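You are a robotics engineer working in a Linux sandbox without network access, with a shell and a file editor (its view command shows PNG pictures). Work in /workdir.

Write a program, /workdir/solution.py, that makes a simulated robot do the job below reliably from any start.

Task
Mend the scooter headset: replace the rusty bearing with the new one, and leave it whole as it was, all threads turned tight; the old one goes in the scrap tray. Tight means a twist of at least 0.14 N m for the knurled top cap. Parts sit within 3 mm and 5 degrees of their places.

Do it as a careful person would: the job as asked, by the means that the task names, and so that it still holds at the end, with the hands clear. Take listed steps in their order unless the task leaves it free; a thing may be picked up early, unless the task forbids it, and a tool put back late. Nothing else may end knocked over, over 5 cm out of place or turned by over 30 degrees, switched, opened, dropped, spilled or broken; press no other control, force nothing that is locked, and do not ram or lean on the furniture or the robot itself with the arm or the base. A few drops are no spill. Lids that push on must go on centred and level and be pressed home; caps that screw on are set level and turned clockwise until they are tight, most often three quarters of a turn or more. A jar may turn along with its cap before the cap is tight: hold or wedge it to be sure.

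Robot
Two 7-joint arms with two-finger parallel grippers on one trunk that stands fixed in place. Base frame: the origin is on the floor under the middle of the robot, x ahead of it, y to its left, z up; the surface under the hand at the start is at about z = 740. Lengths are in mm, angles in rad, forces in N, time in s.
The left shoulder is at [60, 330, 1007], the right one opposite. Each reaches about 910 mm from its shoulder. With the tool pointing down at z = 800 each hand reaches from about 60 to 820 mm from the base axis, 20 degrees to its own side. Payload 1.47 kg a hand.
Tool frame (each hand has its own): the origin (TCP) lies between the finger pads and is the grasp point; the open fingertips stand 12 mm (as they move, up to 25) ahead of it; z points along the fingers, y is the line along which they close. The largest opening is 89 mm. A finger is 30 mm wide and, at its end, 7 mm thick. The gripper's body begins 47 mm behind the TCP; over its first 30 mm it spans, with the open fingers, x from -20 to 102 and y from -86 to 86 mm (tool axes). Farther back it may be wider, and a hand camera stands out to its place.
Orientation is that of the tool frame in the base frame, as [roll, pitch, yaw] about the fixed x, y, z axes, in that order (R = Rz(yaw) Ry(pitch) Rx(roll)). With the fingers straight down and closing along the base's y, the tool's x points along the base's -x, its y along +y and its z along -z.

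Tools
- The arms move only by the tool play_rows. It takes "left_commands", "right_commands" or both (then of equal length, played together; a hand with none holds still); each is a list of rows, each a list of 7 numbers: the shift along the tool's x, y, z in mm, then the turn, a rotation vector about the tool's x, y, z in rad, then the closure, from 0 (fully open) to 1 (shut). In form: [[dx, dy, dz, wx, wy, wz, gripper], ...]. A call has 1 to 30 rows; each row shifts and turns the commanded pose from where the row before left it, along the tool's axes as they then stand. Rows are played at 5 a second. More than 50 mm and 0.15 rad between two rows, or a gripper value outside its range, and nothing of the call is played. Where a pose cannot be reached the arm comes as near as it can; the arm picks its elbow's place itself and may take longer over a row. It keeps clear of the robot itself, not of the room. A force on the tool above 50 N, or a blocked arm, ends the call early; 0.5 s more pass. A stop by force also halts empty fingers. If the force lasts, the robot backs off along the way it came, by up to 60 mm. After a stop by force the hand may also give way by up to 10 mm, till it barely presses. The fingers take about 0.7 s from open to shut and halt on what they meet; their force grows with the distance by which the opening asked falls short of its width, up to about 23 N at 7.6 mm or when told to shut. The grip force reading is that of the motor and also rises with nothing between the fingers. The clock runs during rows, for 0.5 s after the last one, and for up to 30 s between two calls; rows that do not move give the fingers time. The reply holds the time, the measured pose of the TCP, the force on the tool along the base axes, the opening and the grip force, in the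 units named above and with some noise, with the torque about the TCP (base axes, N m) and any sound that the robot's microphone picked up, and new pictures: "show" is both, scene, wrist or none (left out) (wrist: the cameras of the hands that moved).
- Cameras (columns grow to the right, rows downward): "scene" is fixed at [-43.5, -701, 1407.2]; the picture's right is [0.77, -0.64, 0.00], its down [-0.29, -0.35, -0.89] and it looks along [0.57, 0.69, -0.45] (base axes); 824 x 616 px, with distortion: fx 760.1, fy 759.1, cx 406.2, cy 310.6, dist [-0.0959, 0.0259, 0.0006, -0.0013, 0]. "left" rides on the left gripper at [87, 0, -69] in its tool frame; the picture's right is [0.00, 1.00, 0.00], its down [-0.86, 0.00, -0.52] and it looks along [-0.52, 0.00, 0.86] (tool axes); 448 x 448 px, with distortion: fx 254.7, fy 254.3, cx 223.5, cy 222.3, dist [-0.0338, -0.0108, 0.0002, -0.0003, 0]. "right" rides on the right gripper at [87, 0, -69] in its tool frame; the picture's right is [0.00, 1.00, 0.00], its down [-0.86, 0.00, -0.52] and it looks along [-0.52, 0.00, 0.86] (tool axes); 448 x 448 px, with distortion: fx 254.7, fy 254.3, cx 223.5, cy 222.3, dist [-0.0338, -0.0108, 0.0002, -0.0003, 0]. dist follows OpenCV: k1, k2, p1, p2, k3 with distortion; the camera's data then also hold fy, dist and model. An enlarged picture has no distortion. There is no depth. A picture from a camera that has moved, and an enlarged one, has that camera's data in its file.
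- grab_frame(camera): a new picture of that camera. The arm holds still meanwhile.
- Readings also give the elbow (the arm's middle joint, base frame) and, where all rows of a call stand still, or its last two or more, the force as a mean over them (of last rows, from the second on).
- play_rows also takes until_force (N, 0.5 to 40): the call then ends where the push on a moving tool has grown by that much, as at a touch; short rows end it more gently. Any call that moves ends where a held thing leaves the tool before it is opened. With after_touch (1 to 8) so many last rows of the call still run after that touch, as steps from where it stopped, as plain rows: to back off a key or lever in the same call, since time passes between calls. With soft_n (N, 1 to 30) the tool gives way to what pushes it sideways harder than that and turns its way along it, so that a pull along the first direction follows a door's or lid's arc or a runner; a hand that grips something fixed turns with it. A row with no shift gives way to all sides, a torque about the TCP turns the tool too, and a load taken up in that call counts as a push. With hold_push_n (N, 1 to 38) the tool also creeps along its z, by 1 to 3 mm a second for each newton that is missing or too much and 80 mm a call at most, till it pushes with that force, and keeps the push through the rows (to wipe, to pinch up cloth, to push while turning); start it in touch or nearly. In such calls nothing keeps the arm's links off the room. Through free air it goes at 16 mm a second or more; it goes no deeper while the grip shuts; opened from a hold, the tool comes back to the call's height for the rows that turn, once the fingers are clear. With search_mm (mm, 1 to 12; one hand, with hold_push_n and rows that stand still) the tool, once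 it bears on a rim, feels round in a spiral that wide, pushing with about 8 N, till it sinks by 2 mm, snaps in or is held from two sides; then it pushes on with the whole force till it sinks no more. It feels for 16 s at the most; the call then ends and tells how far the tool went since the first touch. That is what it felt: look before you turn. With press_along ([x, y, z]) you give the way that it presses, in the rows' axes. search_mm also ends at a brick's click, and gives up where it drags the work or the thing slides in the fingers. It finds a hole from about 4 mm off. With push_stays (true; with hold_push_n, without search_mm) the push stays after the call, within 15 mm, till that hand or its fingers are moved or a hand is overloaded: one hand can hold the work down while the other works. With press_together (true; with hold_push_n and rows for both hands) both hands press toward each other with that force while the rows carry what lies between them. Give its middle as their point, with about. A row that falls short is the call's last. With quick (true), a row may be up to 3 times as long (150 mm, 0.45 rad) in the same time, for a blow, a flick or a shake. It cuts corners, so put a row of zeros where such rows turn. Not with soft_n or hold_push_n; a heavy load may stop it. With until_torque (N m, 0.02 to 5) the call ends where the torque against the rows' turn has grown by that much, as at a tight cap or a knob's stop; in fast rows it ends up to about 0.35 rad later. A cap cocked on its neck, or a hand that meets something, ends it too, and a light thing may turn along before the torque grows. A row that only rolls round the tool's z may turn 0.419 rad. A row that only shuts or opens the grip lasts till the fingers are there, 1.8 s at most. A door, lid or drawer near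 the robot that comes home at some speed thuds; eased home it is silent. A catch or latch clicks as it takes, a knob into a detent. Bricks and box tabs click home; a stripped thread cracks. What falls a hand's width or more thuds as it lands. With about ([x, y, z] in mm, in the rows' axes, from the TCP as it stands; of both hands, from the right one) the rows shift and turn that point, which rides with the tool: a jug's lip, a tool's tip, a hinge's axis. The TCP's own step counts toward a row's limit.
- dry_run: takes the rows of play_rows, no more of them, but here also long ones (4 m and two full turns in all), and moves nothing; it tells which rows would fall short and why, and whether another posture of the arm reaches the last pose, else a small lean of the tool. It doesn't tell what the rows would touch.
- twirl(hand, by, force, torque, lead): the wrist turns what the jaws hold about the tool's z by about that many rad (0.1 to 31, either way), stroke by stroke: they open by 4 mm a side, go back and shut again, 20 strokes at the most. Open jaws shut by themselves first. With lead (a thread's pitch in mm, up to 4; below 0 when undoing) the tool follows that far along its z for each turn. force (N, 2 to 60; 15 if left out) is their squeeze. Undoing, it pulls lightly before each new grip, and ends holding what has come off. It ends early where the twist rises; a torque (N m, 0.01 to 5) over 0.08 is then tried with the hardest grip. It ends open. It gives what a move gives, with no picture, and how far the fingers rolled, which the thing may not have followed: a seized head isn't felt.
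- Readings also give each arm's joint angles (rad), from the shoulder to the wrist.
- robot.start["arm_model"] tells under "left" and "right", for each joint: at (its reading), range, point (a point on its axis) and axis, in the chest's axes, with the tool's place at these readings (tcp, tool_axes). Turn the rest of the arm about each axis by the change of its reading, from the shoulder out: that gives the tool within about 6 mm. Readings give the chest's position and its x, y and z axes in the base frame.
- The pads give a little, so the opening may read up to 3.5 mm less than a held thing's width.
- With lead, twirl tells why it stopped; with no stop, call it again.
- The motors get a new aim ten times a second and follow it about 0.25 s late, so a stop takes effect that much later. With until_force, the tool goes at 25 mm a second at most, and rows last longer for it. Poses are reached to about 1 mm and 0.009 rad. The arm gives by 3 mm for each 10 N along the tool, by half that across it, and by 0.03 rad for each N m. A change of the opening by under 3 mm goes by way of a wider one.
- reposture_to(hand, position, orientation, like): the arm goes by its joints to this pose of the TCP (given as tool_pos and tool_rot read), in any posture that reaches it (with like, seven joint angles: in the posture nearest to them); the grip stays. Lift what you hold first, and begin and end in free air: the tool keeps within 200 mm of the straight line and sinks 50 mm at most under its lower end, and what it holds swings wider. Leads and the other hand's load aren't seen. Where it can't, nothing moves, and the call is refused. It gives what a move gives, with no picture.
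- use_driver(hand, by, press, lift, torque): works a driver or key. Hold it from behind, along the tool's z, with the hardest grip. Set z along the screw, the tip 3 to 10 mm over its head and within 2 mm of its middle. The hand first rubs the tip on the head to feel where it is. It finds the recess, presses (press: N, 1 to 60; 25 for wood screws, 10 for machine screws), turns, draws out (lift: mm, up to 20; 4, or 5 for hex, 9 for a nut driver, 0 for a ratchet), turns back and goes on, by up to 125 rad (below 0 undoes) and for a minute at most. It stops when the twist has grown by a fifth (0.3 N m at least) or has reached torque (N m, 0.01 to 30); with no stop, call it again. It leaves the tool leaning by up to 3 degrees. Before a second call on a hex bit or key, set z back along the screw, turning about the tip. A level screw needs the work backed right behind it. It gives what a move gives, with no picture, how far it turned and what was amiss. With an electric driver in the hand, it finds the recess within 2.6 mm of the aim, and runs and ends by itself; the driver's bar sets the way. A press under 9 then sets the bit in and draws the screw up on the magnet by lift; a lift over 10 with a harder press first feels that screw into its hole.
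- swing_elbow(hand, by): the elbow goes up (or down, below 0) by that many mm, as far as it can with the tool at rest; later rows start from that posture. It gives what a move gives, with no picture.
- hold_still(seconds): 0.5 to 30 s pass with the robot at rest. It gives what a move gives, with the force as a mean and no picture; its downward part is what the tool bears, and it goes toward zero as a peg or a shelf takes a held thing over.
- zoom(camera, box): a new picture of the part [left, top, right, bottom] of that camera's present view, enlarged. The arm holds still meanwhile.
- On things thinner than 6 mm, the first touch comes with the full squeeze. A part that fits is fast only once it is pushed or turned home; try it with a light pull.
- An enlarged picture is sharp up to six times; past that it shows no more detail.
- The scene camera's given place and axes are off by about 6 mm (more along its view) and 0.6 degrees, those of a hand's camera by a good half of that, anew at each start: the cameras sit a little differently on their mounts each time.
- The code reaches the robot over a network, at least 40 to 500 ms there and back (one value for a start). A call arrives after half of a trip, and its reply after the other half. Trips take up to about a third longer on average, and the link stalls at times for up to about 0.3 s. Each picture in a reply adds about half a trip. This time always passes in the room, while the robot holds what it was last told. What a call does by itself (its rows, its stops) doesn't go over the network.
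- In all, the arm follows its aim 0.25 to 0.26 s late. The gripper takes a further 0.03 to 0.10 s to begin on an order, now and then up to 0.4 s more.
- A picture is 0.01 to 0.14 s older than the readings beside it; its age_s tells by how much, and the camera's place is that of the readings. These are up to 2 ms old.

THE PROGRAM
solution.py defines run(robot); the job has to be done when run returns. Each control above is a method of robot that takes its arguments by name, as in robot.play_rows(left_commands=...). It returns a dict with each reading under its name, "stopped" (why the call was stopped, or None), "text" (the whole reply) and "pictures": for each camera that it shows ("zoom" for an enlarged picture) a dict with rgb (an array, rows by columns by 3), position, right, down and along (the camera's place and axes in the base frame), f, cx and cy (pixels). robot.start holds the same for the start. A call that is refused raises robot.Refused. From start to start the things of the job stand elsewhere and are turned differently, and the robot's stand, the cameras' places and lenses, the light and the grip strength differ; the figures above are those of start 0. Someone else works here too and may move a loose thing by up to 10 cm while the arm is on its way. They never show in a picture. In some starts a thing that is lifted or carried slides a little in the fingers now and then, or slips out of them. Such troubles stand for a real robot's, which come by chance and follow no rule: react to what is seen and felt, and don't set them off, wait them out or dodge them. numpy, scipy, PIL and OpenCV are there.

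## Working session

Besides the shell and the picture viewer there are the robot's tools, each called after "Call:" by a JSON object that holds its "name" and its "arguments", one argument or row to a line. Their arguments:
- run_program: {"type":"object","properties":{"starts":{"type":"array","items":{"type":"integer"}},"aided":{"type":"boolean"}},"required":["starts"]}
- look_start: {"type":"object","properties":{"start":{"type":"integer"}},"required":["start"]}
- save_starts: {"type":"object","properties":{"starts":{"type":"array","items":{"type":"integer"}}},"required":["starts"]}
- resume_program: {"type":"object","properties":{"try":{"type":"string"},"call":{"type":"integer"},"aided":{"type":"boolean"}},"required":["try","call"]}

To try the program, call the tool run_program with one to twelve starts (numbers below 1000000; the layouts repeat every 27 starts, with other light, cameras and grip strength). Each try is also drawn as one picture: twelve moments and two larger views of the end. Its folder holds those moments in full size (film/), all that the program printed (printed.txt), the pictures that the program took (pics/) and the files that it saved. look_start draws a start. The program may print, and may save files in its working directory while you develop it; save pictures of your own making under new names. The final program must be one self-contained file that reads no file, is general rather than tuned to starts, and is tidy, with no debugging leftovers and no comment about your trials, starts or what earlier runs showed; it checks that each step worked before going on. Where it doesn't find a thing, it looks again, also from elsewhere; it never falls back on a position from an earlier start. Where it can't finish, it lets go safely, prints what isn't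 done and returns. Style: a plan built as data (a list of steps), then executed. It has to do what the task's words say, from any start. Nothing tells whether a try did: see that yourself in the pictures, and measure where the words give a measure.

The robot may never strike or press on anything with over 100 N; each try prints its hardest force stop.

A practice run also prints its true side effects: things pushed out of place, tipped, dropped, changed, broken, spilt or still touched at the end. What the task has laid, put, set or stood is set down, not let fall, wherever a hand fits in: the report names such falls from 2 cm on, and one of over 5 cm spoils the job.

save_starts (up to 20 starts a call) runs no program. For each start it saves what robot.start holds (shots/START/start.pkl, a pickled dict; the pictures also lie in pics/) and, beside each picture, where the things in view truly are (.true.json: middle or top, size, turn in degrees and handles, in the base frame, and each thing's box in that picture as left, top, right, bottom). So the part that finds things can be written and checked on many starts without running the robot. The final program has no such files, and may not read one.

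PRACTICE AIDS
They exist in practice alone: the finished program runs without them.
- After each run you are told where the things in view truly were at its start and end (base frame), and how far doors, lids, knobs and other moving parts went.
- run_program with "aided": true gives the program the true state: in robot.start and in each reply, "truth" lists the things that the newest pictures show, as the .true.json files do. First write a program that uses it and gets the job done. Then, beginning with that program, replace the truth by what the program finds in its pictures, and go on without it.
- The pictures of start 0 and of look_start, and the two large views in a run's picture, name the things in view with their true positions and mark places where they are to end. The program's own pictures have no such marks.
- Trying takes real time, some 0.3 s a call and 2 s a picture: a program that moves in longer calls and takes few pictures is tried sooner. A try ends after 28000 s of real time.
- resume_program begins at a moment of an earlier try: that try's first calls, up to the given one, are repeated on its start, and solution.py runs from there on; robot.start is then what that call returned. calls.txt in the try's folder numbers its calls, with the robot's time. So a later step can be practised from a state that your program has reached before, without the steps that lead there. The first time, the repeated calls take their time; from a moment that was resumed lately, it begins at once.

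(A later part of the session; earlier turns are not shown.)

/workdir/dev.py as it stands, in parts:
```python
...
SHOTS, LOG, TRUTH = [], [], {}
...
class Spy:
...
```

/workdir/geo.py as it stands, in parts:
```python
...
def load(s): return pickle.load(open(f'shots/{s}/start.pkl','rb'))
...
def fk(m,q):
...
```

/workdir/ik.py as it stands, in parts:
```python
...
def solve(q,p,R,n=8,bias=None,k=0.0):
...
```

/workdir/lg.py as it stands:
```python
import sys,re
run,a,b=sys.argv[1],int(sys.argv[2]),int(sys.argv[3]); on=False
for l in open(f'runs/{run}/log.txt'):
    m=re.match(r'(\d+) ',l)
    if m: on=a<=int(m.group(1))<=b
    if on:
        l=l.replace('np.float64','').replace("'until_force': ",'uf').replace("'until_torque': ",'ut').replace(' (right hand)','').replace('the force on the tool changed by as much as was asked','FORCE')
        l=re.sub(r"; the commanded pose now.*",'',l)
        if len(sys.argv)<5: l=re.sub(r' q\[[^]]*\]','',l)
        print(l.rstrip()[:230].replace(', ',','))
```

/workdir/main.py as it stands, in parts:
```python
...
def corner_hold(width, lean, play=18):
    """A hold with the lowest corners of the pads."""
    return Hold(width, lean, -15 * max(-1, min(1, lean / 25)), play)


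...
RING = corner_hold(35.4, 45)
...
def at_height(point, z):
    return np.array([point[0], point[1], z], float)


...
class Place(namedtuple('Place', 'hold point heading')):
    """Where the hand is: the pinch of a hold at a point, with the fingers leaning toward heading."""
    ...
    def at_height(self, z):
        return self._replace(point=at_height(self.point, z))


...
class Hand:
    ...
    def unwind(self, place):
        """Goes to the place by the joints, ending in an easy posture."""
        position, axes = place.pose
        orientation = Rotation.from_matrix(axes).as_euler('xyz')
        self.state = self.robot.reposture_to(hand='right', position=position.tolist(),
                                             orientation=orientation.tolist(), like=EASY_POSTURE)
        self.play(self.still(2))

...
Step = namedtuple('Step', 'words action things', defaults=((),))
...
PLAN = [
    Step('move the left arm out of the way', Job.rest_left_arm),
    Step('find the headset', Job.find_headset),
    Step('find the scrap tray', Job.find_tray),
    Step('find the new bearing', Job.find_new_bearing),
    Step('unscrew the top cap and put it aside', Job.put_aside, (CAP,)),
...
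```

View /workdir/view/a.png

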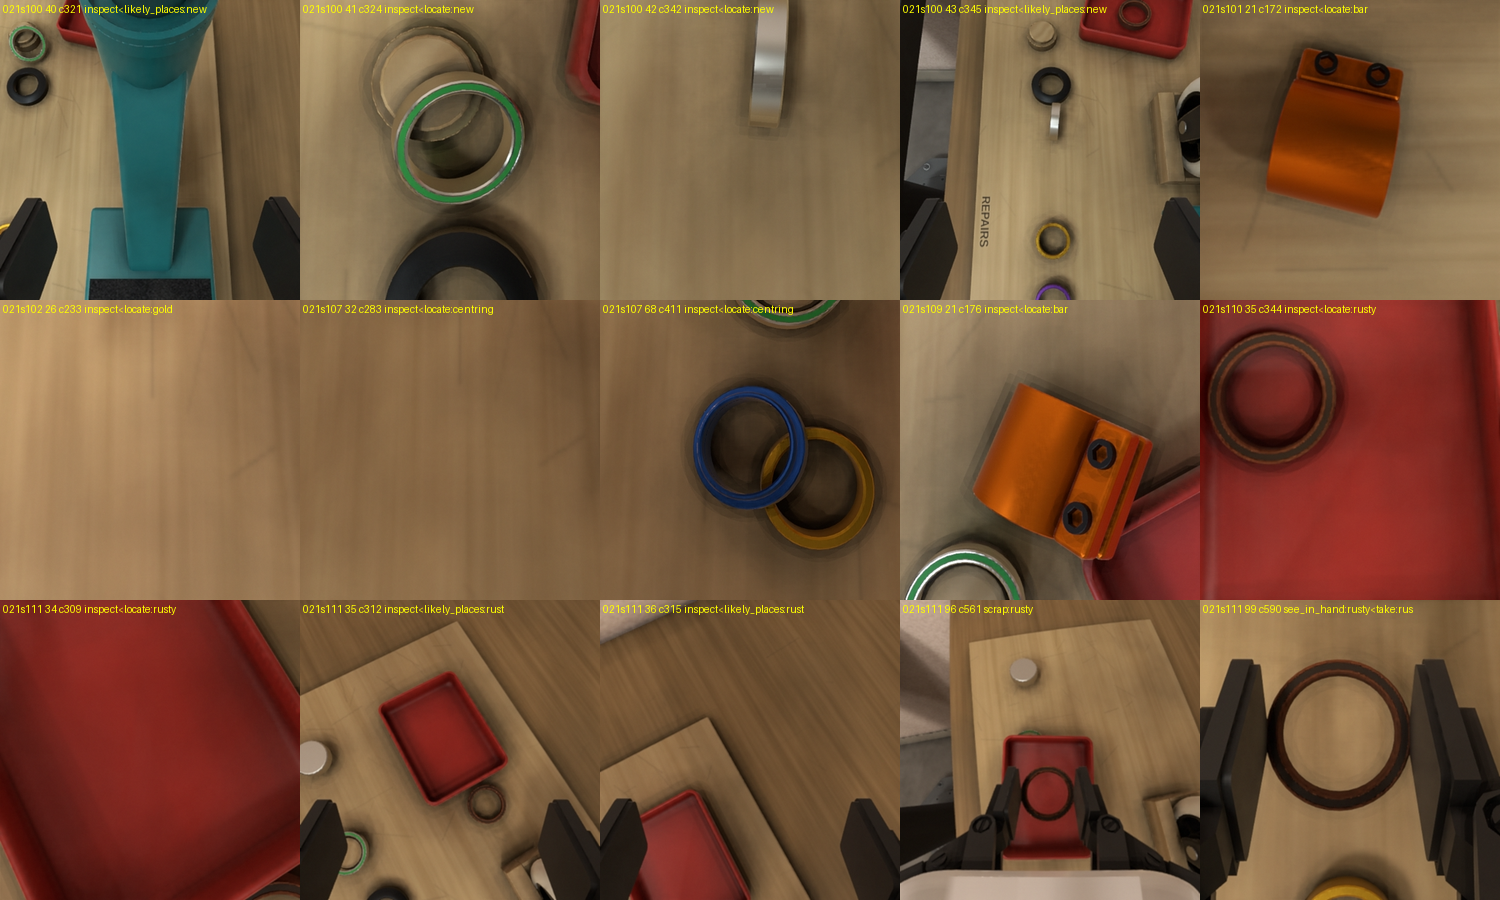

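```bash
cd /workdir && python3 lg.py 021_start111 304 330 | grep -vE "PIC" | cut -c1-170 | head -30; echo ...; python3 lg.py 021_start111 480 566 | grep -vE "PIC|spots rusty bearing$|inspect<likely|None\) cpu" | cut -c1-190 | tail -48
```

```text
304 t529.3 recover:rusty 3  p[599.0,163.6,867.9] h10.0 w59.1 F[-0.02,0.08,0.16] T0.01
305 t531.7 recover:rusty 9 {uf10} p[598.2,164.5,897.5] h10.1 w59.1 F[-0.07,0.28,0.23] T0.02
306 t533.2 locate:rusty<_told:rusty 3  p[598.2,164.5,897.4] h10.1 w88.9 F[-0.24,0.06,0.04] T0.01
308 t538.3 inspect<locate:rusty 21  p[608.4,167.1,822.0] h60.3 w88.9 F[-0.23,0.16,0.25] T0.02
      option (25,[88.9,45.0,-15.0,0.0],[605.1,164.7,804.4],61,[0.0,0.0,0.0],None) cpu 0.1
      spots rusty bearing
      make_out None
311 t541.0 inspect<likely_places:rusty 9  p[559.0,85.9,939.0] h60.7 w88.9 F[0.17,-0.22,0.2] T0.01
      option (104,[88.9,45.0,-15.0,0.0],[560.0,84.4,921.4],61,[0.0,0.0,0.0],None) cpu 0.1
      spots rusty bearing
314 t543.6 inspect<likely_places:rusty 8  p[682.5,176.8,942.0] h60.7 w88.9 F[0.39,0.42,-0.09] T-0.01
      option (104,[88.9,45.0,-15.0,0.0],[682.3,175.1,921.4],61,[0.0,0.0,0.0],None) cpu 0.1
      spots rusty bearing
317 t546.6 inspect<likely_places:rusty 10  p[470.4,161.8,941.9] h90.4 w88.9 F[-0.05,-0.06,0.31] T-0.02
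      option (95,[88.9,45.0,-15.0,0.0],[468.5,160.4,921.4],91,[0.0,0.0,0.0],None) cpu 0.1
      spots rusty bearing
320 t551.4 inspect<likely_places:rusty 19  p[746.0,-61.9,939.4] h61.0 w88.9 F[0.0,-0.01,-0.21] T0.01
      option (134,[88.9,45.0,-15.0,0.0],[744.9,-64.2,921.4],61,[0.0,0.0,0.0],None) cpu 0.1
      spots rusty bearing
323 t556.0 inspect<likely_places:rusty 18  p[470.8,-76.6,941.3] h90.5 w88.9 F[0.17,-0.17,-0.38] T0.01
      option (95,[88.9,45.0,-15.0,0.0],[471.1,-79.6,921.4],91,[0.0,0.0,0.0],None) cpu 0.1
      spots rusty bearing [609.1,83.5,760.4]:0.66 [470.1,44.5,760.4]:0.35
326 t561.8 inspect<locate:rusty 24  p[611.3,85.2,879.2] h0.4 w88.9 F[0.07,-0.15,-0.04] T-0.03
      option (67,[88.9,45.0,-15.0,0.0],[609.1,83.5,860.4],1,[0.0,0.0,0.0],None) cpu 0.1
      spots rusty bearing
      make_out None
329 t568.2 inspect<locate:rusty 27  p[470.4,45.5,815.1] h90.7 w88.9 F[0.32,-0.15,-0.53] T-0.03
      option (16,[88.9,45.0,-15.0,0.0],[470.1,44.5,800.4],91,[0.0,0.0,0.0],None) cpu 0.1
      spots rusty bearing
      make_out None
...
516 t844.3 pick_up:rusty<take:rusty 3  p[606.6,79.0,783.9] h-0.0 w59.4 F[0.15,0.19,-0.04] T0.0
517 t845.9 pick_up:rusty<take:rusty 5  p[607.4,81.1,817.5] h0.1 w59.4 F[-0.01,0.13,-0.04] T-0.01
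519 t847.8 inspect<locate:rusty 5  p[607.9,79.5,825.0] h0.5 w59.4 F[0.09,-0.3,0.09] T0.01
      make_out None
521 t849.4 likely_places:rusty<locate:rusty 3  p[607.9,79.5,825.0] h0.5 w88.8 F[0.04,0.22,-0.33] T0.03
      spots rusty bearing [610.7,77.5,760.4]:0.86
526 t854.9 inspect<locate:rusty 8  p[560.8,78.8,820.7] h0.6 w88.8 F[-0.02,0.45,-0.48] T0.0
      spots rusty bearing [611.7,76.5,760.4]:0.77
      fit_circles [611.66,75.98,760.42] d[-0.0,-0.5,0.0] share 0.78
      make_out rusty bearing [611.7,76.0,755.9] axis[0.0,0.0,1.0] lugsFalse sure True
    locate 517-527 rusty bearing [7.8,-111.9,4.5] tilt 0 sure True; miss [-0.3,-2.0,-0.1] {'size': [42.0,42.0,9.0],'tilt': 180,'foot_top_z': [752.0,761.0]}
528 DRY right hand would fall short: row 18,19,20 (row 18: the arm is stretched; short by 4.0 mm and 0.122 rad; another posture of the arm reaches the last pose)
530 t857.6 pick_up:rusty<take:rusty 7  p[598.6,78.1,815.2] h-10.1 w88.8 F[-0.27,-0.09,-0.38] T-0.01
      option (450,[41.5,60.0,-15.0,18.0],[611.7,76.0,755.6],-10,[-0.0,-0.0,-35.0],60) cpu 0.4
531 t859.3 pick_up:rusty<take:rusty 3  p[598.6,78.1,815.2] h-10.1 w60.1 F[0.12,-0.06,-0.12] T0.0
532 t861.6 close_on:rusty<pick_up:rusty 6 {uf7} p[598.9,78.2,780.3] h-10.1 w60.1 F[0.2,0.12,0.34] T-0.02
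533 t867.6 close_on:rusty<pick_up:rusty 3  p[599.1,78.4,781.4] h-9.9 w43.7 F[-0.13,0.04,2.31] T0.0
534 t870.2 pick_up:rusty<take:rusty 10 {uf12} p[598.7,78.1,814.3] h-9.9 w43.7 F[0.34,0.02,-0.75] T-0.02
536 t873.1 lay_down:rusty<pick_up:rusty 9  p[457.8,-35.9,827.9] h-9.9 w43.7 F[-0.04,0.11,-0.82] T0.0
537 t876.7 lay_down:rusty<pick_up:rusty 20 {uf2.5} p[458.1,-34.4,787.7] h-9.9 w43.7 F[-0.4,-0.5,1.5] T-0.01 ["stopped in row 15: FORCE
538 t877.7 lay_down:rusty<pick_up:rusty 2  p[458.1,-34.4,787.7] h-9.8 w43.7 F[-0.18,-0.17,1.14] T0.02
539 t879.3 lay_down:rusty<pick_up:rusty 3  p[457.9,-35.2,787.8] h-10.0 w62.1 F[-0.16,-0.01,0.35] T-0.08
540 t881.1 lay_down:rusty<pick_up:rusty 6  p[458.3,-35.6,831.3] h-9.9 w62.1 F[-0.04,-0.22,0.0] T-0.01
541 t882.5 locate:rusty<_told:rusty 3  p[458.3,-35.6,831.3] h-9.9 w88.9 F[0.03,0.14,0.13] T-0.02
543 t889.1 inspect<locate:rusty 29  p[469.1,-34.6,819.1] h90.6 w88.9 F[0.21,0.19,-0.56] T-0.03
      spots rusty bearing [472.0,-41.4,760.4]:0.65
      fit_circles [471.52,-41.25,760.51] d[-0.4,0.2,0.1] share 0.80
      make_out rusty bearing [471.5,-41.3,755.9] axis[0.0,0.0,1.0] lugsFalse sure True
    locate 540-544 rusty bearing [149.2,3.8,4.5] tilt 0 sure True; miss [-0.5,-1.3,-0.1] {'size': [42.0,42.0,9.0],'tilt': 180,'foot_top_z': [752.0,761.0]}
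546 t891.5 pick_up:rusty<take:rusty 5  p[472.7,-46.3,819.8] h90.1 w88.9 F[0.06,0.16,0.26] T0.03
547 t893.1 pick_up:rusty<take:rusty 3  p[472.7,-46.3,819.8] h90.1 w60.1 F[-0.01,0.08,-0.06] T-0.01
548 t895.6 close_on:rusty<pick_up:rusty 6 {uf7} p[471.6,-48.4,783.6] h90.1 w60.1 F[-0.44,-1.5,2.19] T-0.01
549 t896.8 close_on:rusty<pick_up:rusty 3  p[471.7,-47.6,783.4] h89.5 w60.1 F[-0.3,-1.75,2.61] T-0.08
550 t898.4 close_on:rusty<pick_up:rusty 3  p[472.2,-47.5,783.1] h89.7 w41.8 F[0.41,-1.47,2.8] T-0.03
551 t900.9 pick_up:rusty<take:rusty 10 {uf12} p[470.9,-46.8,817.3] h89.9 w41.8 F[-0.12,-0.23,-0.43] T-0.01
      fit_circles [470.94,-39.57,794.56] d[0.1,1.0,-0.1] share 0.59
554 t908.3 scrap:rusty 27  p[599.6,161.4,863.8] h9.9 w41.2 F[0.1,-0.27,-0.57] T-0.03
      tray_corners None
557 t913.6 find_tray<scrap:rusty 22  p[509.9,-101.1,1148.3] h90.7 w41.2 F[-0.35,-0.32,-0.48] T0.04
      tray_corners [473.6,54.0,776.4] [102.5,136.0]
560 t917.5 scrap:rusty 15  p[473.0,46.8,864.9] h79.9 w41.2 F[0.16,-0.39,-0.65] T-0.01
      tray_corners [474.0,52.6,776.4] [108.5,138.1]
      fit_circles [474.84,53.91,842.28] d[0.8,1.1,0.0] share 0.61
563 t919.4 scrap:rusty 4  p[472.6,46.0,818.0] h79.9 w41.2 F[0.21,0.25,-0.3] T0.01
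564 t921.5 scrap:rusty 15 {uf2.5} p[473.1,46.5,801.5] h79.9 w41.2 F[0.0,-0.9,-0.2] T-0.03 ["stopped in row 7: FORCE
565 t922.5 scrap:rusty 2  p[473.3,46.5,801.7] h79.9 w41.2 F[-0.07,0.04,0.58] T0.04
566 t923.9 scrap:rusty 4  p[473.4,47.5,846.4] h79.9 w41.2 F[-0.17,0.13,-0.22] T-0.02
!!! the rusty bearing did not come to stand in the tray
```

```bash
cd /workdir && python3 lg.py 021_start102 226 236 | cut -c1-170; python3 lg.py 021_start107 396 400 q| cut -c1-260;  python3 lg.py 021_start107 411 470 q | grep -vE "PIC|spots|fit_c" | cut -c1-250; grep -E "^(399|424|466) " runs/021_start107/log.txt | sed 's/.*q\[/q[/'
```

```text
227 t413.4 carry_down<put_aside:gold 17  p[486.5,-39.7,828.1] h90.3 w0.0 F[0.17,0.06,0.08] T0.01
!!! the gold spacer slipped in the fingers
228 t415.0 recover:gold 3  p[486.6,-39.7,828.2] h90.3 w53.2 F[0.01,-0.04,0.02] T0.0
229 t417.4 recover:gold 9 {uf10} p[484.7,-39.0,859.3] h90.5 w53.2 F[-0.26,0.07,-0.06] T-0.04
230 t419.1 locate:gold<_told:gold 3  p[484.8,-39.0,859.2] h90.3 w88.8 F[0.1,0.28,0.08] T0.02
232 t421.0 inspect<locate:gold 5  p[485.1,-35.0,821.0] h90.3 w88.8 F[0.08,-0.13,-0.57] T0.03
      option (16,[88.8,45.0,-15.0,0.0],[486.5,-33.1,801.2],91,[0.0,0.0,0.0],None) cpu 0.1
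233 PIC 26 inspect<locate:gold
      spots gold spacer
      make_out None
235 t423.9 inspect<likely_places:gold 9  p[489.9,-123.0,939.5] h90.8 w88.8 F[0.03,-0.08,0.05] T0.02
      option (95,[88.8,45.0,-15.0,0.0],[487.3,-125.2,921.5],91,[0.0,0.0,0.0],None) cpu 0.1
236 PIC 27 inspect<likely_places:gold
      spots gold spacer
396 PIC 65 inspect<likely_places:centring
      spots centring ring
398 t688.1 inspect<likely_places:centring 30  p[314.8,463.8,1064.9] h61.2 w88.7 F[-0.7,0.3,-0.2] T0.0 q[1.44,0.89,-0.34,0.83,0.13,0.67,0.2,113,-76,1157]
399 t690.5 inspect<likely_places:centring 5  p[312.9,466.7,944.9] h61.2 w88.7 F[0.06,0.1,-0.15] T-0.03 q[1.47,0.96,-0.32,1.07,0.12,0.38,0.23,103,-64,1136]
!!! the arm fell short of its aim
400 t691.8 recover 3  p[313.0,466.6,945.1] h61.2 w88.7 F[-0.19,0.02,-0.17] T-0.03 q[1.47,0.96,-0.32,1.07,0.12,0.38,0.23,103,-64,1136]
      make_out centring ring [348.4,106.3,756.5] axis[-0.0,-0.0,-1.0] lugsFalse sure False
    locate 401-411 centring ring [172.0,-93.8,4.5] tilt 180 sure False; miss [0.4,-0.7,-5.5] {'size': [38.0,37.0,9.0],'tilt': 160,'foot_top_z': [749.0,776.0]}
413 t716.1 pick_up:centring<take:centring 29  p[331.5,104.2,811.4] h9.7 w88.7 F[0.01,-0.13,-0.64] T-0.02 q[-1.23,-0.52,2.58,2.3,-1.65,0.88,2.76,22,-147,1240]
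      option (194,[37.0,70.0,-15.0,18.0],[348.4,106.3,753.2],10,[-0.0,-0.0,-35.0],-45) cpu 0.4
414 t717.8 pick_up:centring<take:centring 3  p[331.4,104.2,811.4] h9.7 w54.7 F[-0.05,0.06,0.14] T0.01 q[-1.23,-0.52,2.58,2.3,-1.65,0.88,2.76,22,-147,1240]
415 t720.3 close_on:centring<pick_up:centring 6 {uf7} p[330.7,101.9,774.6] h10.1 w54.7 F[0.24,0.17,-0.04] T0.02 q[-1.26,-0.63,2.62,2.26,-1.68,0.87,2.86,20,-123,1216]
416 t721.5 close_on:centring<pick_up:centring 3  p[330.9,101.6,775.5] h10.1 w54.7 F[0.0,-0.02,0.01] T-0.01 q[-1.26,-0.63,2.62,2.26,-1.68,0.87,2.86,22,-125,1215]
417 t722.8 close_on:centring<pick_up:centring 3  p[330.5,103.4,775.7] h9.7 w54.7 F[0.19,-0.03,0.11] T-0.01 q[-1.26,-0.63,2.62,2.26,-1.66,0.86,2.85,22,-125,1215]
418 t724.1 close_on:centring<pick_up:centring 3  p[330.6,103.2,774.6] h10.2 w54.7 F[0.48,-0.05,0.0] T-0.03 q[-1.26,-0.64,2.62,2.26,-1.68,0.87,2.86,21,-120,1214]
419 t725.7 close_on:centring<pick_up:centring 3  p[330.6,103.1,774.7] h10.1 w36.8 F[-0.04,0.19,-0.04] T0.01 q[-1.26,-0.64,2.62,2.26,-1.68,0.87,2.86,22,-122,1213]
420 t728.4 pick_up:centring<take:centring 10 {uf12} p[331.4,102.7,810.2] h10.2 w36.8 F[-0.12,0.15,0.15] T0.0 q[-1.22,-0.52,2.57,2.3,-1.66,0.87,2.78,24,-147,1238]
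421 DRY right hand would fall short: row 12 (row 12: the arm is stretched; short by 4.0 mm and 0.052 rad; another posture of the arm reaches the last pose)
423 t736.0 lay_down:centring<pick_up:centring 30  p[392.0,-14.5,865.9] h59.8 w36.8 F[0.2,-0.5,-0.4] T0.02 q[0.18,1.01,1.08,1.34,-0.72,2.02,0.26,311,-235,1143] ['the right forearm leant on something,up to 54 N','hard
424 t737.2 lay_down:centring<pick_up:centring 2  p[392.3,-14.7,866.0] h59.8 w36.8 F[-0.07,0.0,-0.05] T-0.02 q[0.18,1.01,1.08,1.34,-0.72,2.02,0.26,311,-235,1143] ['hardest press of base,trunk or arm so far: 53 N','st
!!! the arm was stopped (stopped in row 30: the arm was blocked (forearm on something outside); the commanded pose is now the measured one)
426 t742.4 lay_down:centring<recover:centring 20  p[362.7,17.2,824.0] h65.7 w36.8 F[0.19,0.07,-0.37] T0.02 q[-1.08,1.66,1.15,2.56,-2.99,0.42,1.12,239,-564,963] ['hardest press of base,trunk or arm so far: 53 N','sto
      option (16,[37.0,70.0,-15.0,18.0],[371.5,32.9,751.0],66,[-0.0,-0.0,-50.9],None) cpu 0.2
427 t746.7 lay_down:centring<recover:centring 19 {uf2.5} p[364.6,16.0,775.6] h65.8 w36.8 F[0.8,0.1,1.1] T0.03 q[-1.13,1.84,1.0,2.47,-3.06,0.38,0.95,214,-560,903] ['hardest press of base,trunk or arm so far: 53 N','s
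428 t747.8 lay_down:centring<recover:centring 2  p[364.6,16.0,775.5] h65.8 w36.8 F[0.43,-0.23,0.82] T0.05 q[-1.13,1.84,1.0,2.47,-3.05,0.38,0.95,214,-560,903] ['hardest press of base,trunk or arm so far: 53 N','stops
429 t749.3 lay_down:centring<recover:centring 3  p[364.6,16.0,775.5] h65.8 w54.9 F[0.04,-0.26,0.33] T0.02 q[-1.13,1.84,1.0,2.47,-3.06,0.38,0.95,214,-560,903] ['hardest press of base,trunk or arm so far: 53 N','stops
430 t751.1 lay_down:centring<recover:centring 6  p[363.8,16.3,821.0] h65.7 w54.9 F[-0.06,-0.18,0.22] T-0.03 q[-1.12,1.75,1.12,2.56,-2.93,0.43,0.96,224,-564,932] ['hardest press of base,trunk or arm so far: 53 N','st
432 t755.6 ease_arm<locate:centring 18  p[414.2,-34.0,1194.0] h91.2 w54.9 F[0.26,-0.34,0.05] T-0.03 q[-0.89,1.3,2.26,1.96,-0.79,1.3,-0.26,263,-517,1119] ['hardest press of base,trunk or arm so far: 53 N','stops so f
433 t760.4 ease_arm<locate:centring reposture_to  p[412.3,-32.8,1194.5] h90.7 w54.9 F[0.3,-0.2,-0.2] T0.03 q[0.34,-0.33,0.03,1.96,0.77,1.28,-1.36,16,-343,1302] ['hardest press of base,trunk or arm so far: 53 N','sto
434 t761.4 ease_arm<locate:centring 2  p[412.4,-32.7,1194.3] h90.7 w54.9 F[-0.04,-0.16,0.24] T-0.03 q[0.34,-0.33,0.03,1.96,0.77,1.28,-1.36,16,-344,1301] ['hardest press of base,trunk or arm so far: 53 N','stops so f
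435 t762.9 locate:centring<_told:centring 3  p[412.3,-32.7,1194.3] h90.7 w89.0 F[0.1,-0.01,-0.03] T-0.02 q[0.34,-0.33,0.03,1.96,0.77,1.28,-1.36,16,-344,1301] ['hardest press of base,trunk or arm so far: 53 N','stops
437 t766.9 inspect<locate:centring 15  p[369.7,31.5,818.1] h91.1 w89.0 F[0.04,0.21,-0.03] T0.04 q[0.52,0.18,0.2,2.44,1.62,0.55,-2.35,143,-272,1289] ['hardest press of base,trunk or arm so far: 53 N','stops so far: 1
      option (16,[89.0,45.0,-15.0,0.0],[371.8,32.0,801.0],91,[0.0,0.0,0.0],None) cpu 0.2
      make_out centring ring [375.4,32.6,756.5] axis[-0.0,-0.0,-1.0] lugsFalse sure False
    locate 430-438 centring ring [146.1,-19.7,4.5] tilt 180 sure False; miss [0.4,-0.4,0.5] {'size': [38.0,37.0,9.0],'tilt': 180,'foot_top_z': [752.0,761.0]}
440 t770.3 pick_up:centring<take:centring 9  p[371.0,18.5,813.0] h70.1 w89.0 F[-0.18,-0.11,-0.16] T0.0 q[0.44,0.23,0.16,2.65,2.44,0.99,-3.0,165,-269,1280] ['hardest press of base,trunk or arm so far: 53 N','stops so
      option (176,[37.0,70.0,-15.0,18.0],[375.4,32.6,753.2],70,[-0.0,-0.0,-35.0],-45) cpu 0.4
441 t772.0 pick_up:centring<take:centring 3  p[371.0,18.6,813.1] h70.1 w54.7 F[0.09,0.13,0.05] T0.0 q[0.44,0.23,0.16,2.65,2.44,0.99,-3.0,165,-269,1280] ['hardest press of base,trunk or arm so far: 53 N','stops so fa
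442 t774.5 close_on:centring<pick_up:centring 6 {uf7} p[368.6,15.7,775.5] h70.0 w54.7 F[-0.61,-0.71,3.06] T-0.09 q[0.6,0.37,-0.01,2.63,2.47,1.11,-3.05,190,-244,1263] ['hardest press of base,trunk or arm so far: 53 N'
443 t775.5 close_on:centring<pick_up:centring 2  p[368.7,15.7,775.5] h70.0 w54.7 F[0.03,0.04,0.36] T0.0 q[0.6,0.37,-0.01,2.63,2.47,1.11,-3.05,190,-244,1263] ['hardest press of base,trunk or arm so far: 53 N','stops 
444 t777.2 pick_up:centring<take:centring 5  p[368.3,14.6,810.6] h70.1 w54.7 F[0.08,0.05,0.27] T-0.01 q[0.6,0.23,-0.0,2.67,2.45,1.03,-2.98,156,-262,1280] ['hardest press of base,trunk or arm so far: 53 N','stops so 
446 t781.6 ease_arm<locate:centring 18  p[412.8,-33.2,1194.6] h90.8 w54.7 F[0.12,-0.11,-0.04] T-0.01 q[0.55,-0.34,-0.14,1.97,0.71,1.24,-1.32,25,-360,1302] ['hardest press of base,trunk or arm so far: 53 N','stops so
447 t782.7 ease_arm<locate:centring reposture_to  p[412.8,-33.2,1194.7] h90.8 w54.7 F[-0.5,-0.6,1.1] T0.05 q[0.37,-0.33,0.0,1.96,0.77,1.27,-1.36,18,-344,1299] ['hardest press of base,trunk or arm so far: 53 N','stop
448 t783.8 ease_arm<locate:centring 2  p[412.8,-33.2,1194.6] h90.8 w54.7 F[-0.16,0.0,-0.09] T-0.01 q[0.37,-0.33,0.0,1.96,0.77,1.27,-1.36,18,-344,1299] ['hardest press of base,trunk or arm so far: 53 N','stops so far
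449 t785.5 locate:centring<_told:centring 3  p[412.8,-33.2,1194.6] h90.8 w88.9 F[0.14,0.07,0.04] T0.0 q[0.37,-0.33,0.0,1.96,0.77,1.27,-1.36,18,-344,1299] ['hardest press of base,trunk or arm so far: 53 N','stops so 
451 t789.5 inspect<locate:centring 15  p[373.1,34.5,821.1] h91.2 w88.9 F[0.03,-0.03,-0.65] T0.0 q[0.54,0.18,0.18,2.43,1.59,0.55,-2.32,144,-268,1284] ['hardest press of base,trunk or arm so far: 53 N','stops so far: 
      option (16,[88.9,45.0,-15.0,0.0],[375.4,32.6,801.0],91,[0.0,0.0,0.0],None) cpu 0.2
      make_out centring ring [375.7,32.6,756.5] axis[-0.0,-0.0,-1.0] lugsFalse sure False
    locate 444-452 centring ring [145.8,-19.7,4.5] tilt 180 sure False; miss [0.7,-0.4,0.5] {'size': [38.0,37.0,9.0],'tilt': 180,'foot_top_z': [752.0,761.0]}
454 t797.4 pick_up:centring<take:centring 27  p[361.4,23.6,810.0] h29.8 w88.9 F[0.39,0.21,-0.17] T-0.02 q[-1.16,-1.01,2.44,2.7,0.59,-1.1,0.77,-18,-72,1128] ['hardest press of base,trunk or arm so far: 53 N','stops s
      option (188,[37.0,70.0,-15.0,18.0],[375.7,32.6,753.2],30,[-0.0,-0.0,-35.0],-45) cpu 0.4
455 t799.1 pick_up:centring<take:centring 3  p[361.4,23.6,810.1] h29.8 w54.9 F[-0.19,0.11,-0.2] T0.02 q[-1.16,-1.01,2.44,2.7,0.59,-1.1,0.77,-18,-72,1128] ['hardest press of base,trunk or arm so far: 53 N','stops so 
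456 t801.6 close_on:centring<pick_up:centring 6 {uf7} p[359.5,22.9,775.5] h29.7 w54.9 F[-0.07,0.04,-0.13] T0.01 q[-1.18,-1.13,2.5,2.64,0.63,-1.11,0.82,-20,-54,1094] ['hardest press of base,trunk or arm so far: 53 N',
457 t802.8 close_on:centring<pick_up:centring 3  p[360.1,23.9,775.5] h30.3 w54.9 F[-0.39,-0.1,-0.2] T0.01 q[-1.19,-1.14,2.5,2.63,0.62,-1.13,0.83,-17,-54,1090] ['hardest press of base,trunk or arm so far: 53 N','stop
458 t804.5 close_on:centring<pick_up:centring 3  p[360.1,23.9,775.4] h30.3 w37.3 F[0.04,-0.03,-0.11] T-0.02 q[-1.19,-1.14,2.5,2.63,0.62,-1.13,0.83,-17,-54,1090] ['hardest press of base,trunk or arm so far: 53 N','st
459 t807.1 pick_up:centring<take:centring 10 {uf12} p[359.4,23.4,810.1] h30.3 w37.3 F[-0.05,-0.06,-0.01] T0.0 q[-1.16,-1.01,2.44,2.7,0.58,-1.1,0.78,-18,-71,1130] ['hardest press of base,trunk or arm so far: 53 N','s
461 t812.1 lay_down:centring<pick_up:centring 19  p[389.0,-4.0,809.2] h55.0 w37.3 F[-0.29,0.31,-0.06] T-0.04 q[-1.99,-0.9,2.66,1.31,0.18,1.78,-0.31,189,-106,1150] ['hardest press of base,trunk or arm so far: 53 N','
      option (19,[37.0,-45.0,-15.0,18.0],[372.4,-27.1,779.8],55,[-0.0,-0.0,-22.2],None) cpu 0.2
462 t814.8 lay_down:centring<pick_up:centring 10 {uf2.5} p[387.9,-4.3,785.7] h54.9 w37.3 F[0.23,0.29,-0.21] T-0.01 q[-1.94,-0.96,2.59,1.32,0.25,1.74,-0.34,181,-93,1139] ['hardest press of base,trunk or arm so far: 53
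463 t816.3 lay_down:centring<pick_up:centring 3  p[387.9,-4.3,785.8] h54.9 w55.3 F[0.07,0.14,0.01] T0.03 q[-1.94,-0.96,2.59,1.32,0.25,1.74,-0.34,181,-93,1139] ['hardest press of base,trunk or arm so far: 53 N','stop
464 t818.2 lay_down:centring<pick_up:centring 6  p[388.5,-4.1,830.7] h54.9 w55.3 F[-0.15,0.05,-0.08] T-0.01 q[-1.92,-0.9,2.55,1.3,0.23,1.82,-0.36,177,-101,1153] ['hardest press of base,trunk or arm so far: 53 N','st
465 DRY right hand would fall short: row 7,8,9 (row 7: the arm is stretched; short by 27.0 mm and 0.0 rad; another posture of the arm reaches the last pose)
466 t820.6 ease_arm<locate:centring 11  p[387.3,-6.6,1073.5] h54.9 w55.3 F[-0.1,0.5,-0.7] T-0.01 q[-2.18,-0.94,2.65,0.42,0.15,2.59,-0.37,233,-128,1142] ['right hand out of reach,approached as far as the arm can: row 
!!! the arm fell short of its aim
467 DRY right hand would fall short: row 1,2,3 (row 1: the arm is stretched; short by 32.0 mm and 0.0 rad; another posture of the arm reaches the last pose)
468 t821.7 ease_arm<locate:centring 5  p[386.7,-7.5,1075.3] h55.1 w55.3 F[-0.2,-0.6,-0.5] T0.02 q[-2.2,-0.96,2.66,0.36,0.15,2.62,-0.36,235,-128,1138] ['right hand out of reach,approached as far as the arm can: row 1 
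!!! the arm fell short of its aim
469 DRY right hand would fall short: row 1,2,3 (row 1: the arm is stretched; short by 38.0 mm and 0.0 rad; another posture of the arm reaches the last pose)
!!! there is no clear way for the hand
470 DRY right hand would fall short: row 1,2,3 (row 1: the arm is stretched; short by 38.0 mm and 0.0 rad; another posture of the arm reaches the last pose)
!!! there is no clear way for the hand
q[1.47, 0.96, -0.32, 1.07, 0.12, 0.38, 0.23, 103, -64, 1136] 
q[0.18, 1.01, 1.08, 1.34, -0.72, 2.02, 0.26, 311, -235, 1143] ['hardest press of base, trunk or arm so far: 53 N', 'stops so far: 1']
q[-2.18, -0.94, 2.65, 0.42, 0.15, 2.59, -0.37, 233, -128, 1142] ['right hand out of reach, approached as far as the arm can: row 7 (row 7: the arm is stretched; short by 26.0 mm and 0.0 rad)', 'hardest press of base, trunk or arm so far: 53 N', 'stops so far: 1']
```

```bash
cd /workdir && grep -h "^DRY" runs/016_*/log.txt | head -3 | cut -c1-700; cat > tour.py <<'E'

import random
REC = []
_ga = Spy.__getattr__
def _rec(s, name):
    call = _ga(s, name)
    def go(**kw):
        q0 = s.state['right_joint angles']; r = call(**kw)
        REC.append((name, kw, q0, r.get('right_joint angles'), r.get('right_elbow'), r['text'][-300:], {k: v for k, v in r.items() if name == 'dry_run'}))
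        return r
    return go
Spy.__getattr__ = _rec
def tour(job):
    hand = job.hand; rnd = random.Random(repr(job.robot.start['right_joint angles']))
    home = Place(RING, np.array([380., -100, 1150]), 90)
    hand.unwind(home)
    def tryit(f, *a, **k):
        try: f(*a, **k)
        except (Mishap, job.robot.Refused) as e: LOG.append(f'REFUSED {e}')
    for i in range(14):
        p = np.array([rnd.uniform(300, 440), rnd.uniform(-400, 230), 850]); h = rnd.uniform(-60, 170); l = rnd.choice((-45, -20, 20, 45, 45, 60, 70))
        t = Place(corner_hold(40, l), p, h); z = t._replace(hold=corner_hold(40, 0))
        tryit(hand.move, Place(RING, at_height(p, 1150), 90), Place(RING, at_height(p, 880), 90))
        if i % 2: tryit(hand.move, z._replace(heading=90), z); tryit(hand.move, t)
        else: tryit(hand.move, t)
        if i % 3 == 0: hand.state = job.robot.swing_elbow(hand='right', by=200)
        tryit(hand.move, z); tryit(hand.move, z._replace(heading=90), Place(RING, at_height(p, 880), 90))
        tryit(hand.move, Place(RING, at_height(p, 1150), 90), home); tryit(hand.unwind, home)
    pickle.dump((REC, job.robot.start['arm_model']), open('rec.pkl', 'wb'))
PLAN[:] = [PLAN[0], Step('tour', tour)]
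E
cat main.py dev.py tour.py > solution.py; python3 -c "import solution"
```

```text
DRY {'stopped': None, 'text': 'every row is in reach', 'every row is in reach': '', 'pictures': {}}
DRY {'stopped': None, 'text': "right hand would fall short: row 6, 7, 8, 9, 10, 11, 12 (row 6: the arm would meet the robot's body; short by 12.0 mm and 0.052 rad; no clear posture reaches the last pose from here; it does with the tool turned by [0.367, 0.0, 0.367] rad about the base axes)", 'right hand would fall short': "row 6, 7, 8, 9, 10, 11, 12 (row 6: the arm would meet the robot's body; short by 12.0 mm and 0.052 rad; no clear posture reaches the last pose from here; it does with the tool turned by [0.367, 0.0, 0.367] rad about the base axes)", 'pictures': {}}
DRY {'stopped': None, 'text': 'right hand would fall short: row 10, 11, 12 (row 10: the arm is stretched; short by 12.0 mm and 0.017 rad; no clear posture reaches the last pose from here)', 'right hand would fall short': 'row 10, 11, 12 (row 10: the arm is stretched; short by 12.0 mm and 0.017 rad; no clear posture reaches the last pose from here)', 'pictures': {}}
```

Call:
{"name": "run_program", "arguments": {
  "starts": [3,4,7],
  "aided": true
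}}

```text
start 3: the program ran to its end; ended at 292 s after 114 calls; force stops 0; side effects: none; picture: runs/022_start3/film.png
truly, at the start (base frame, mm): new bearing middle [461.0, 116.0, 766.0], turned -90.0 degrees; black dust cover middle [621.0, -34.0, 993.0], turned -90.0 degrees; gold headset spacer middle [621.0, -34.0, 1004.0], turned -90.0 degrees; purple headset spacer middle [621.0, -34.0, 1013.0], turned -90.0 degrees; orange bar clamp middle [621.0, -39.0, 1038.0], turned -90.0 degrees; knurled top cap middle [621.0, -34.0, 1059.0], turned -90.0 degrees; rusty bearing middle [621.0, -34.0, 981.0], turned -90.0 degrees; scrap tray top [606.0, 176.0, 756.0], turned 90.0 degrees; teal scooter middle [621.0, -244.0, 906.0], turned -90.0 degrees
truly, at the end (base frame, mm): new bearing middle [461.0, 116.0, 766.0], turned -90.0 degrees; black dust cover middle [621.0, -34.0, 993.0], turned -90.0 degrees; gold headset spacer middle [621.0, -34.0, 1004.0], turned -90.0 degrees; purple headset spacer middle [621.0, -34.0, 1013.0], turned -90.0 degrees; orange bar clamp middle [621.0, -39.0, 1038.0], turned -90.0 degrees; knurled top cap middle [621.0, -34.0, 1059.0], turned -90.0 degrees; rusty bearing middle [621.0, -34.0, 981.0], turned -90.0 degrees; scrap tray top [606.0, 176.0, 756.0], turned 90.0 degrees; teal scooter middle [621.0, -244.0, 906.0], turned -90.0 degrees
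  ! call 6 t14.5 : the arm was stopped (stopped in row 13 (right hand): the arm was blocked; the commanded po
  ! call 9 t20.1 : the arm fell short of its aim
  ! call 10 t22.2 : the arm fell short of its aim
  ! call 71 t188.4 : the arm fell short of its aim
  ! call 72 t190.3 : the arm fell short of its aim
The headset is mended.
calls 114 pics 0 t 291.4

start 4: the program ran to its end; ended at 315 s after 113 calls; force stops 0; side effects: none; picture: runs/022_start4/film.png
truly, at the start (base frame, mm): new bearing middle [461.0, 116.0, 766.0], turned -90.0 degrees; black dust cover middle [621.0, -34.0, 993.0], turned -90.0 degrees; gold headset spacer middle [621.0, -34.0, 1004.0], turned -90.0 degrees; purple headset spacer middle [621.0, -34.0, 1013.0], turned -90.0 degrees; orange bar clamp middle [621.0, -39.0, 1038.0], turned -90.0 degrees; knurled top cap middle [621.0, -33.0, 1059.0], turned -90.0 degrees; rusty bearing middle [621.0, -34.0, 981.0], turned -90.0 degrees; scrap tray top [606.0, 176.0, 756.0], turned 90.0 degrees
truly, at the end (base frame, mm): new bearing middle [461.0, 116.0, 766.0], turned -90.0 degrees; black dust cover middle [621.0, -34.0, 993.0], turned -90.0 degrees; gold headset spacer middle [621.0, -34.0, 1004.0], turned -90.0 degrees; purple headset spacer middle [621.0, -34.0, 1013.0], turned -90.0 degrees; orange bar clamp middle [621.0, -39.0, 1038.0], turned -90.0 degrees; knurled top cap middle [621.0, -33.0, 1059.0], turned -90.0 degrees; rusty bearing middle [621.0, -34.0, 981.0], turned -90.0 degrees; scrap tray top [606.0, 176.0, 756.0], turned 90.0 degrees; teal scooter middle [621.0, -243.0, 906.0], turned -90.0 degrees
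  ! call 5 t12.6 : the arm fell short of its aim
  ! call 8 t18.0 : the arm fell short of its aim
  ! call 9 t20.0 : the arm fell short of its aim
  ! call 68 t184.6 : the arm fell short of its aim
  ! call 69 t185.9 : the arm fell short of its aim
  ! call 70 t187.2 : the arm fell short of its aim
  ! call 71 t188.5 : the arm fell short of its aim
  ! call 80 t219.4 : the arm fell short of its aim
  ! call 95 t267.0 : the arm fell short of its aim
The headset is mended.
calls 113 pics 0 t 314.8

start 7: the program ran to its end; ended at 308 s after 113 calls; force stops 0; side effects: none; picture: runs/022_start7/film.png
truly, at the start (base frame, mm): new bearing middle [461.0, 116.0, 766.0], turned -90.0 degrees; black dust cover middle [621.0, -34.0, 993.0], turned -90.0 degrees; gold headset spacer middle [621.0, -34.0, 1004.0], turned -90.0 degrees; purple headset spacer middle [621.0, -34.0, 1013.0], turned -90.0 degrees; orange bar clamp middle [621.0, -39.0, 1038.0], turned -90.0 degrees; knurled top cap middle [621.0, -34.0, 1059.0], turned -90.0 degrees; rusty bearing middle [621.0, -34.0, 981.0], turned -90.0 degrees; scrap tray top [606.0, 176.0, 756.0], turned 90.0 degrees
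truly, at the end (base frame, mm): new bearing middle [461.0, 116.0, 766.0], turned -90.0 degrees; black dust cover middle [621.0, -34.0, 993.0], turned -90.0 degrees; gold headset spacer middle [621.0, -34.0, 1004.0], turned -90.0 degrees; purple headset spacer middle [621.0, -34.0, 1013.0], turned -90.0 degrees; orange bar clamp middle [621.0, -39.0, 1038.0], turned -90.0 degrees; knurled top cap middle [621.0, -34.0, 1059.0], turned -90.0 degrees; rusty bearing middle [621.0, -34.0, 981.0], turned -90.0 degrees; scrap tray top [606.0, 176.0, 756.0], turned 90.0 degrees; teal scooter middle [621.0, -244.0, 906.0], turned -90.0 degrees
  ! call 21 t51.3 : the arm fell short of its aim
  ! call 23 t56.0 : the arm fell short of its aim
  ! call 24 t57.9 : the arm fell short of its aim
The headset is mended.
calls 113 pics 0 t 307.9
```

```bash
cd /workdir; cat > t13.py <<'E'
import pickle, numpy as np, sys
from scipy.spatial.transform import Rotation as Rot
from geo import fk
np.set_printoptions(precision=2,suppress=True,linewidth=170)
def emu(M,q,rows,W,lam,rw=0.3):
    q=np.array(q,float); p,R=fk(M,q)[:2]
    for r in rows:
        if not np.any(r[:6]): continue
        for h in range(2):
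            p=p+R@np.array(r[:3])/2 if h==0 else p+R0@np.array(r[:3])/2
            R0=R if h==0 else R0
            R=R@Rot.from_rotvec(np.array(r[3:6])/2).as_matrix()
            for it in range(6):
                t,A,P,X=fk(M,q)
                e=np.r_[(p-t)/1000,Rot.from_matrix(R@A.T).as_rotvec()*rw]
                if np.linalg.norm(e)<3e-4: break
                J=np.vstack([np.cross(X,t-P).T/1000,X.T*rw])
                dq=W*(J.T@np.linalg.solve((J*W)@J.T+lam*np.eye(6),e))
                q+=dq*min(1,0.3/np.abs(dq).max())
    return q
D=[]
for s in (3,4,7):
    REC,M=pickle.load(open(f'runs/022_start{s}/rec.pkl','rb')); M=M['right']
    for name,kw,q0,q1,el,text,_ in REC:
        if name=='swing_elbow': print('swing',np.array(q0),np.array(q1),el)
        if name=='play_rows' and len(kw['right_commands'])>4 and 'out of reach' not in text and 'stopped' not in text: D.append((M,q0,kw['right_commands'],np.array(q1),el))
print(len(D))
E=[]
for M,q0,rows,q1,el in D:
    q=emu(M,q0,rows,np.ones(7),1e-5); e=np.linalg.norm(fk(M,q)[2][3]-fk(M,q1)[2][3]); E.append(e)
    if e>50: print(round(e),np.array(q0),q1,q)
print(np.percentile(E,[50,75,90,95,100]))
E
python3 t13.py
```

```text
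swing [-0.96 -0.66  2.45  2.05  2.19 -0.74 -0.84] [-1.21 -0.56  2.76  2.09  1.99 -0.88 -0.69] [10.1, -137.8, 1229.4]
swing [ 0.74  0.3   0.36  2.2  -1.11  1.39  2.52] [ 0.74  0.3   0.36  2.2  -1.11  1.39  2.52] [145.1, -226.2, 1273.6]
swing [ 0.34  0.53 -0.51  1.97  0.56  1.94 -3.01] [ 0.19  0.5  -0.33  1.98  0.52  1.9  -2.95] [244.3, -314.4, 1240.3]
swing [ 0.88  0.74  0.01  1.31 -0.39  1.79 -0.48] [ 0.88  0.74  0.01  1.31 -0.39  1.79 -0.48] [209.2, -148.7, 1188.9]
swing [ 0.32  0.37 -0.4   2.06  0.5   1.76 -2.92] [ 0.32  0.37 -0.4   2.06  0.5   1.76 -2.92] [208.9, -304.5, 1260.7]
swing [-0.47 -0.87  1.66  2.45  2.98  0.12 -1.91] [-0.48 -0.84  1.64  2.45  3.06  0.11 -2.04] [-108.9, -180.5, 1198.9]
swing [-0.23 -0.62  0.13  2.99 -0.06  0.43  0.33] [-0.23 -0.62  0.13  2.99 -0.06  0.43  0.33] [-62.2, -296.2, 1277.6]
swing [ 0.13 -0.28 -0.49  2.72  0.97  0.81 -2.16] [ 0.13 -0.28 -0.49  2.72  0.97  0.81 -2.16] [26.0, -359.2, 1299.4]
swing [ 1.06  0.81  0.49  1.85  1.87 -1.53 -0.44] [ 1.15  0.78  0.38  1.84  1.93 -1.46 -0.47] [140.3, -102.8, 1180.2]
swing [ 0.17 -0.53 -0.16  2.85  0.38  0.78 -1.62] [ 0.17 -0.53 -0.16  2.85  0.38  0.78 -1.62] [-40.4, -354.9, 1286.3]
swing [ 0.83  0.69  0.2   1.4  -0.45  1.79 -0.38] [ 0.83  0.69  0.2   1.4  -0.45  1.79 -0.38] [204.1, -153.3, 1202.8]
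swing [ 1.19  0.7   0.08  1.39 -0.65  1.59 -0.74] [ 1.19  0.7   0.08  1.39 -0.65  1.59 -0.74] [143.0, -114.0, 1193.0]
swing [ 0.42  0.31  0.17  2.3   1.52  1.13 -2.57] [ 0.42  0.31  0.17  2.3   1.52  1.13 -2.57] [180.5, -264.5, 1268.9]
swing [ 0.28  0.3  -0.49  2.02  0.35  1.62 -2.97] [ 0.28  0.3  -0.49  2.03  0.35  1.62 -2.97] [193.5, -315.9, 1271.8]
swing [0.32 0.55 0.38 1.69 0.46 1.4  0.84] [0.32 0.55 0.38 1.69 0.46 1.4  0.84] [236.8, -249.3, 1232.2]
221
223 [-1.96 -0.61  3.03  1.45  3.08 -1.07 -1.55] [-1.99 -0.56  3.08  1.54  3.05 -1.   -2.14] [-3.64 -0.49  4.43  2.2   3.6  -0.31 -4.48]
60 [-1.99 -0.56  3.08  1.54  3.05 -1.   -2.14] [-1.82 -0.06  2.9   1.72  3.07 -0.87 -2.98] [-2.55  0.    2.68  1.64  3.93 -1.43 -4.67]
209 [-0.18  0.66  1.15  1.85  2.46 -1.09 -2.35] [-0.52  1.84  2.1   2.21  1.62 -1.65 -3.06] [-0.99  1.21  1.77  2.21  2.31 -0.78 -3.62]
56 [-0.52  1.84  2.1   2.21  1.62 -1.65 -3.06] [-0.45  1.54  2.42  1.95  1.92 -1.65 -3.05] [-0.33  1.4   2.62  1.7   1.96 -1.77 -3.04]
216 [-2.13 -0.58  3.06  1.49  3.06 -1.02 -1.95] [-2.14 -0.55  3.08  1.55  3.05 -0.97 -2.28] [-3.66 -0.54  4.29  2.09  3.6  -0.45 -4.63]
71 [-2.14 -0.55  3.08  1.55  3.05 -0.97 -2.28] [-2.06 -0.14  2.99  1.72  3.08 -0.87 -2.95] [-2.77 -0.    2.9   1.64  3.93 -1.43 -4.67]
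257 [-0.56 -0.75  0.73  2.82  0.57  1.01  0.67] [ 0.35 -0.57  0.41  2.94 -0.71  0.96  2.15] [-0.31 -1.23  1.36  2.96  0.52  0.86  1.25]
166 [-0.43  1.35  2.56  1.7   2.04 -1.67 -3.08] [-0.74  1.08  1.82  2.35  2.04 -0.61 -3.07] [-0.55  1.66  1.98  2.4   1.58 -1.16 -2.83]
75 [ 0.36  0.61  0.8   1.67  2.65 -1.07 -1.41] [-0.7   1.19  1.85  2.36  1.9  -0.71 -2.95] [-0.76  0.91  1.75  2.29  2.31 -0.49 -3.3 ]
67 [-0.7   1.19  1.85  2.36  1.9  -0.71 -2.95] [-0.41  1.33  2.54  1.71  2.05 -1.65 -3.06] [-0.64  1.17  2.37  1.65  2.29 -1.47 -3.27]
84 [-3.07 -0.58  2.27  2.07 -2.24 -1.53  0.26] [-3.07 -0.3   2.34  1.91 -2.39 -1.65  0.62] [-2.31  0.    2.44  1.64 -2.36 -1.43  1.62]
199 [-2.42 -0.47  3.05  1.67  3.07 -0.96 -1.87] [-2.44 -0.44  3.08  1.72  3.05 -0.92 -2.33] [-3.85 -0.58  4.13  2.    3.61 -0.71 -4.9 ]
53 [-2.44 -0.44  3.08  1.72  3.05 -0.92 -2.33] [-2.44 -0.13  3.08  1.83  3.06 -0.86 -2.89] [-2.83 -0.    2.96  1.64  3.93 -1.43 -4.67]
[  1.5    2.75   6.93  56.05 257.34]
```

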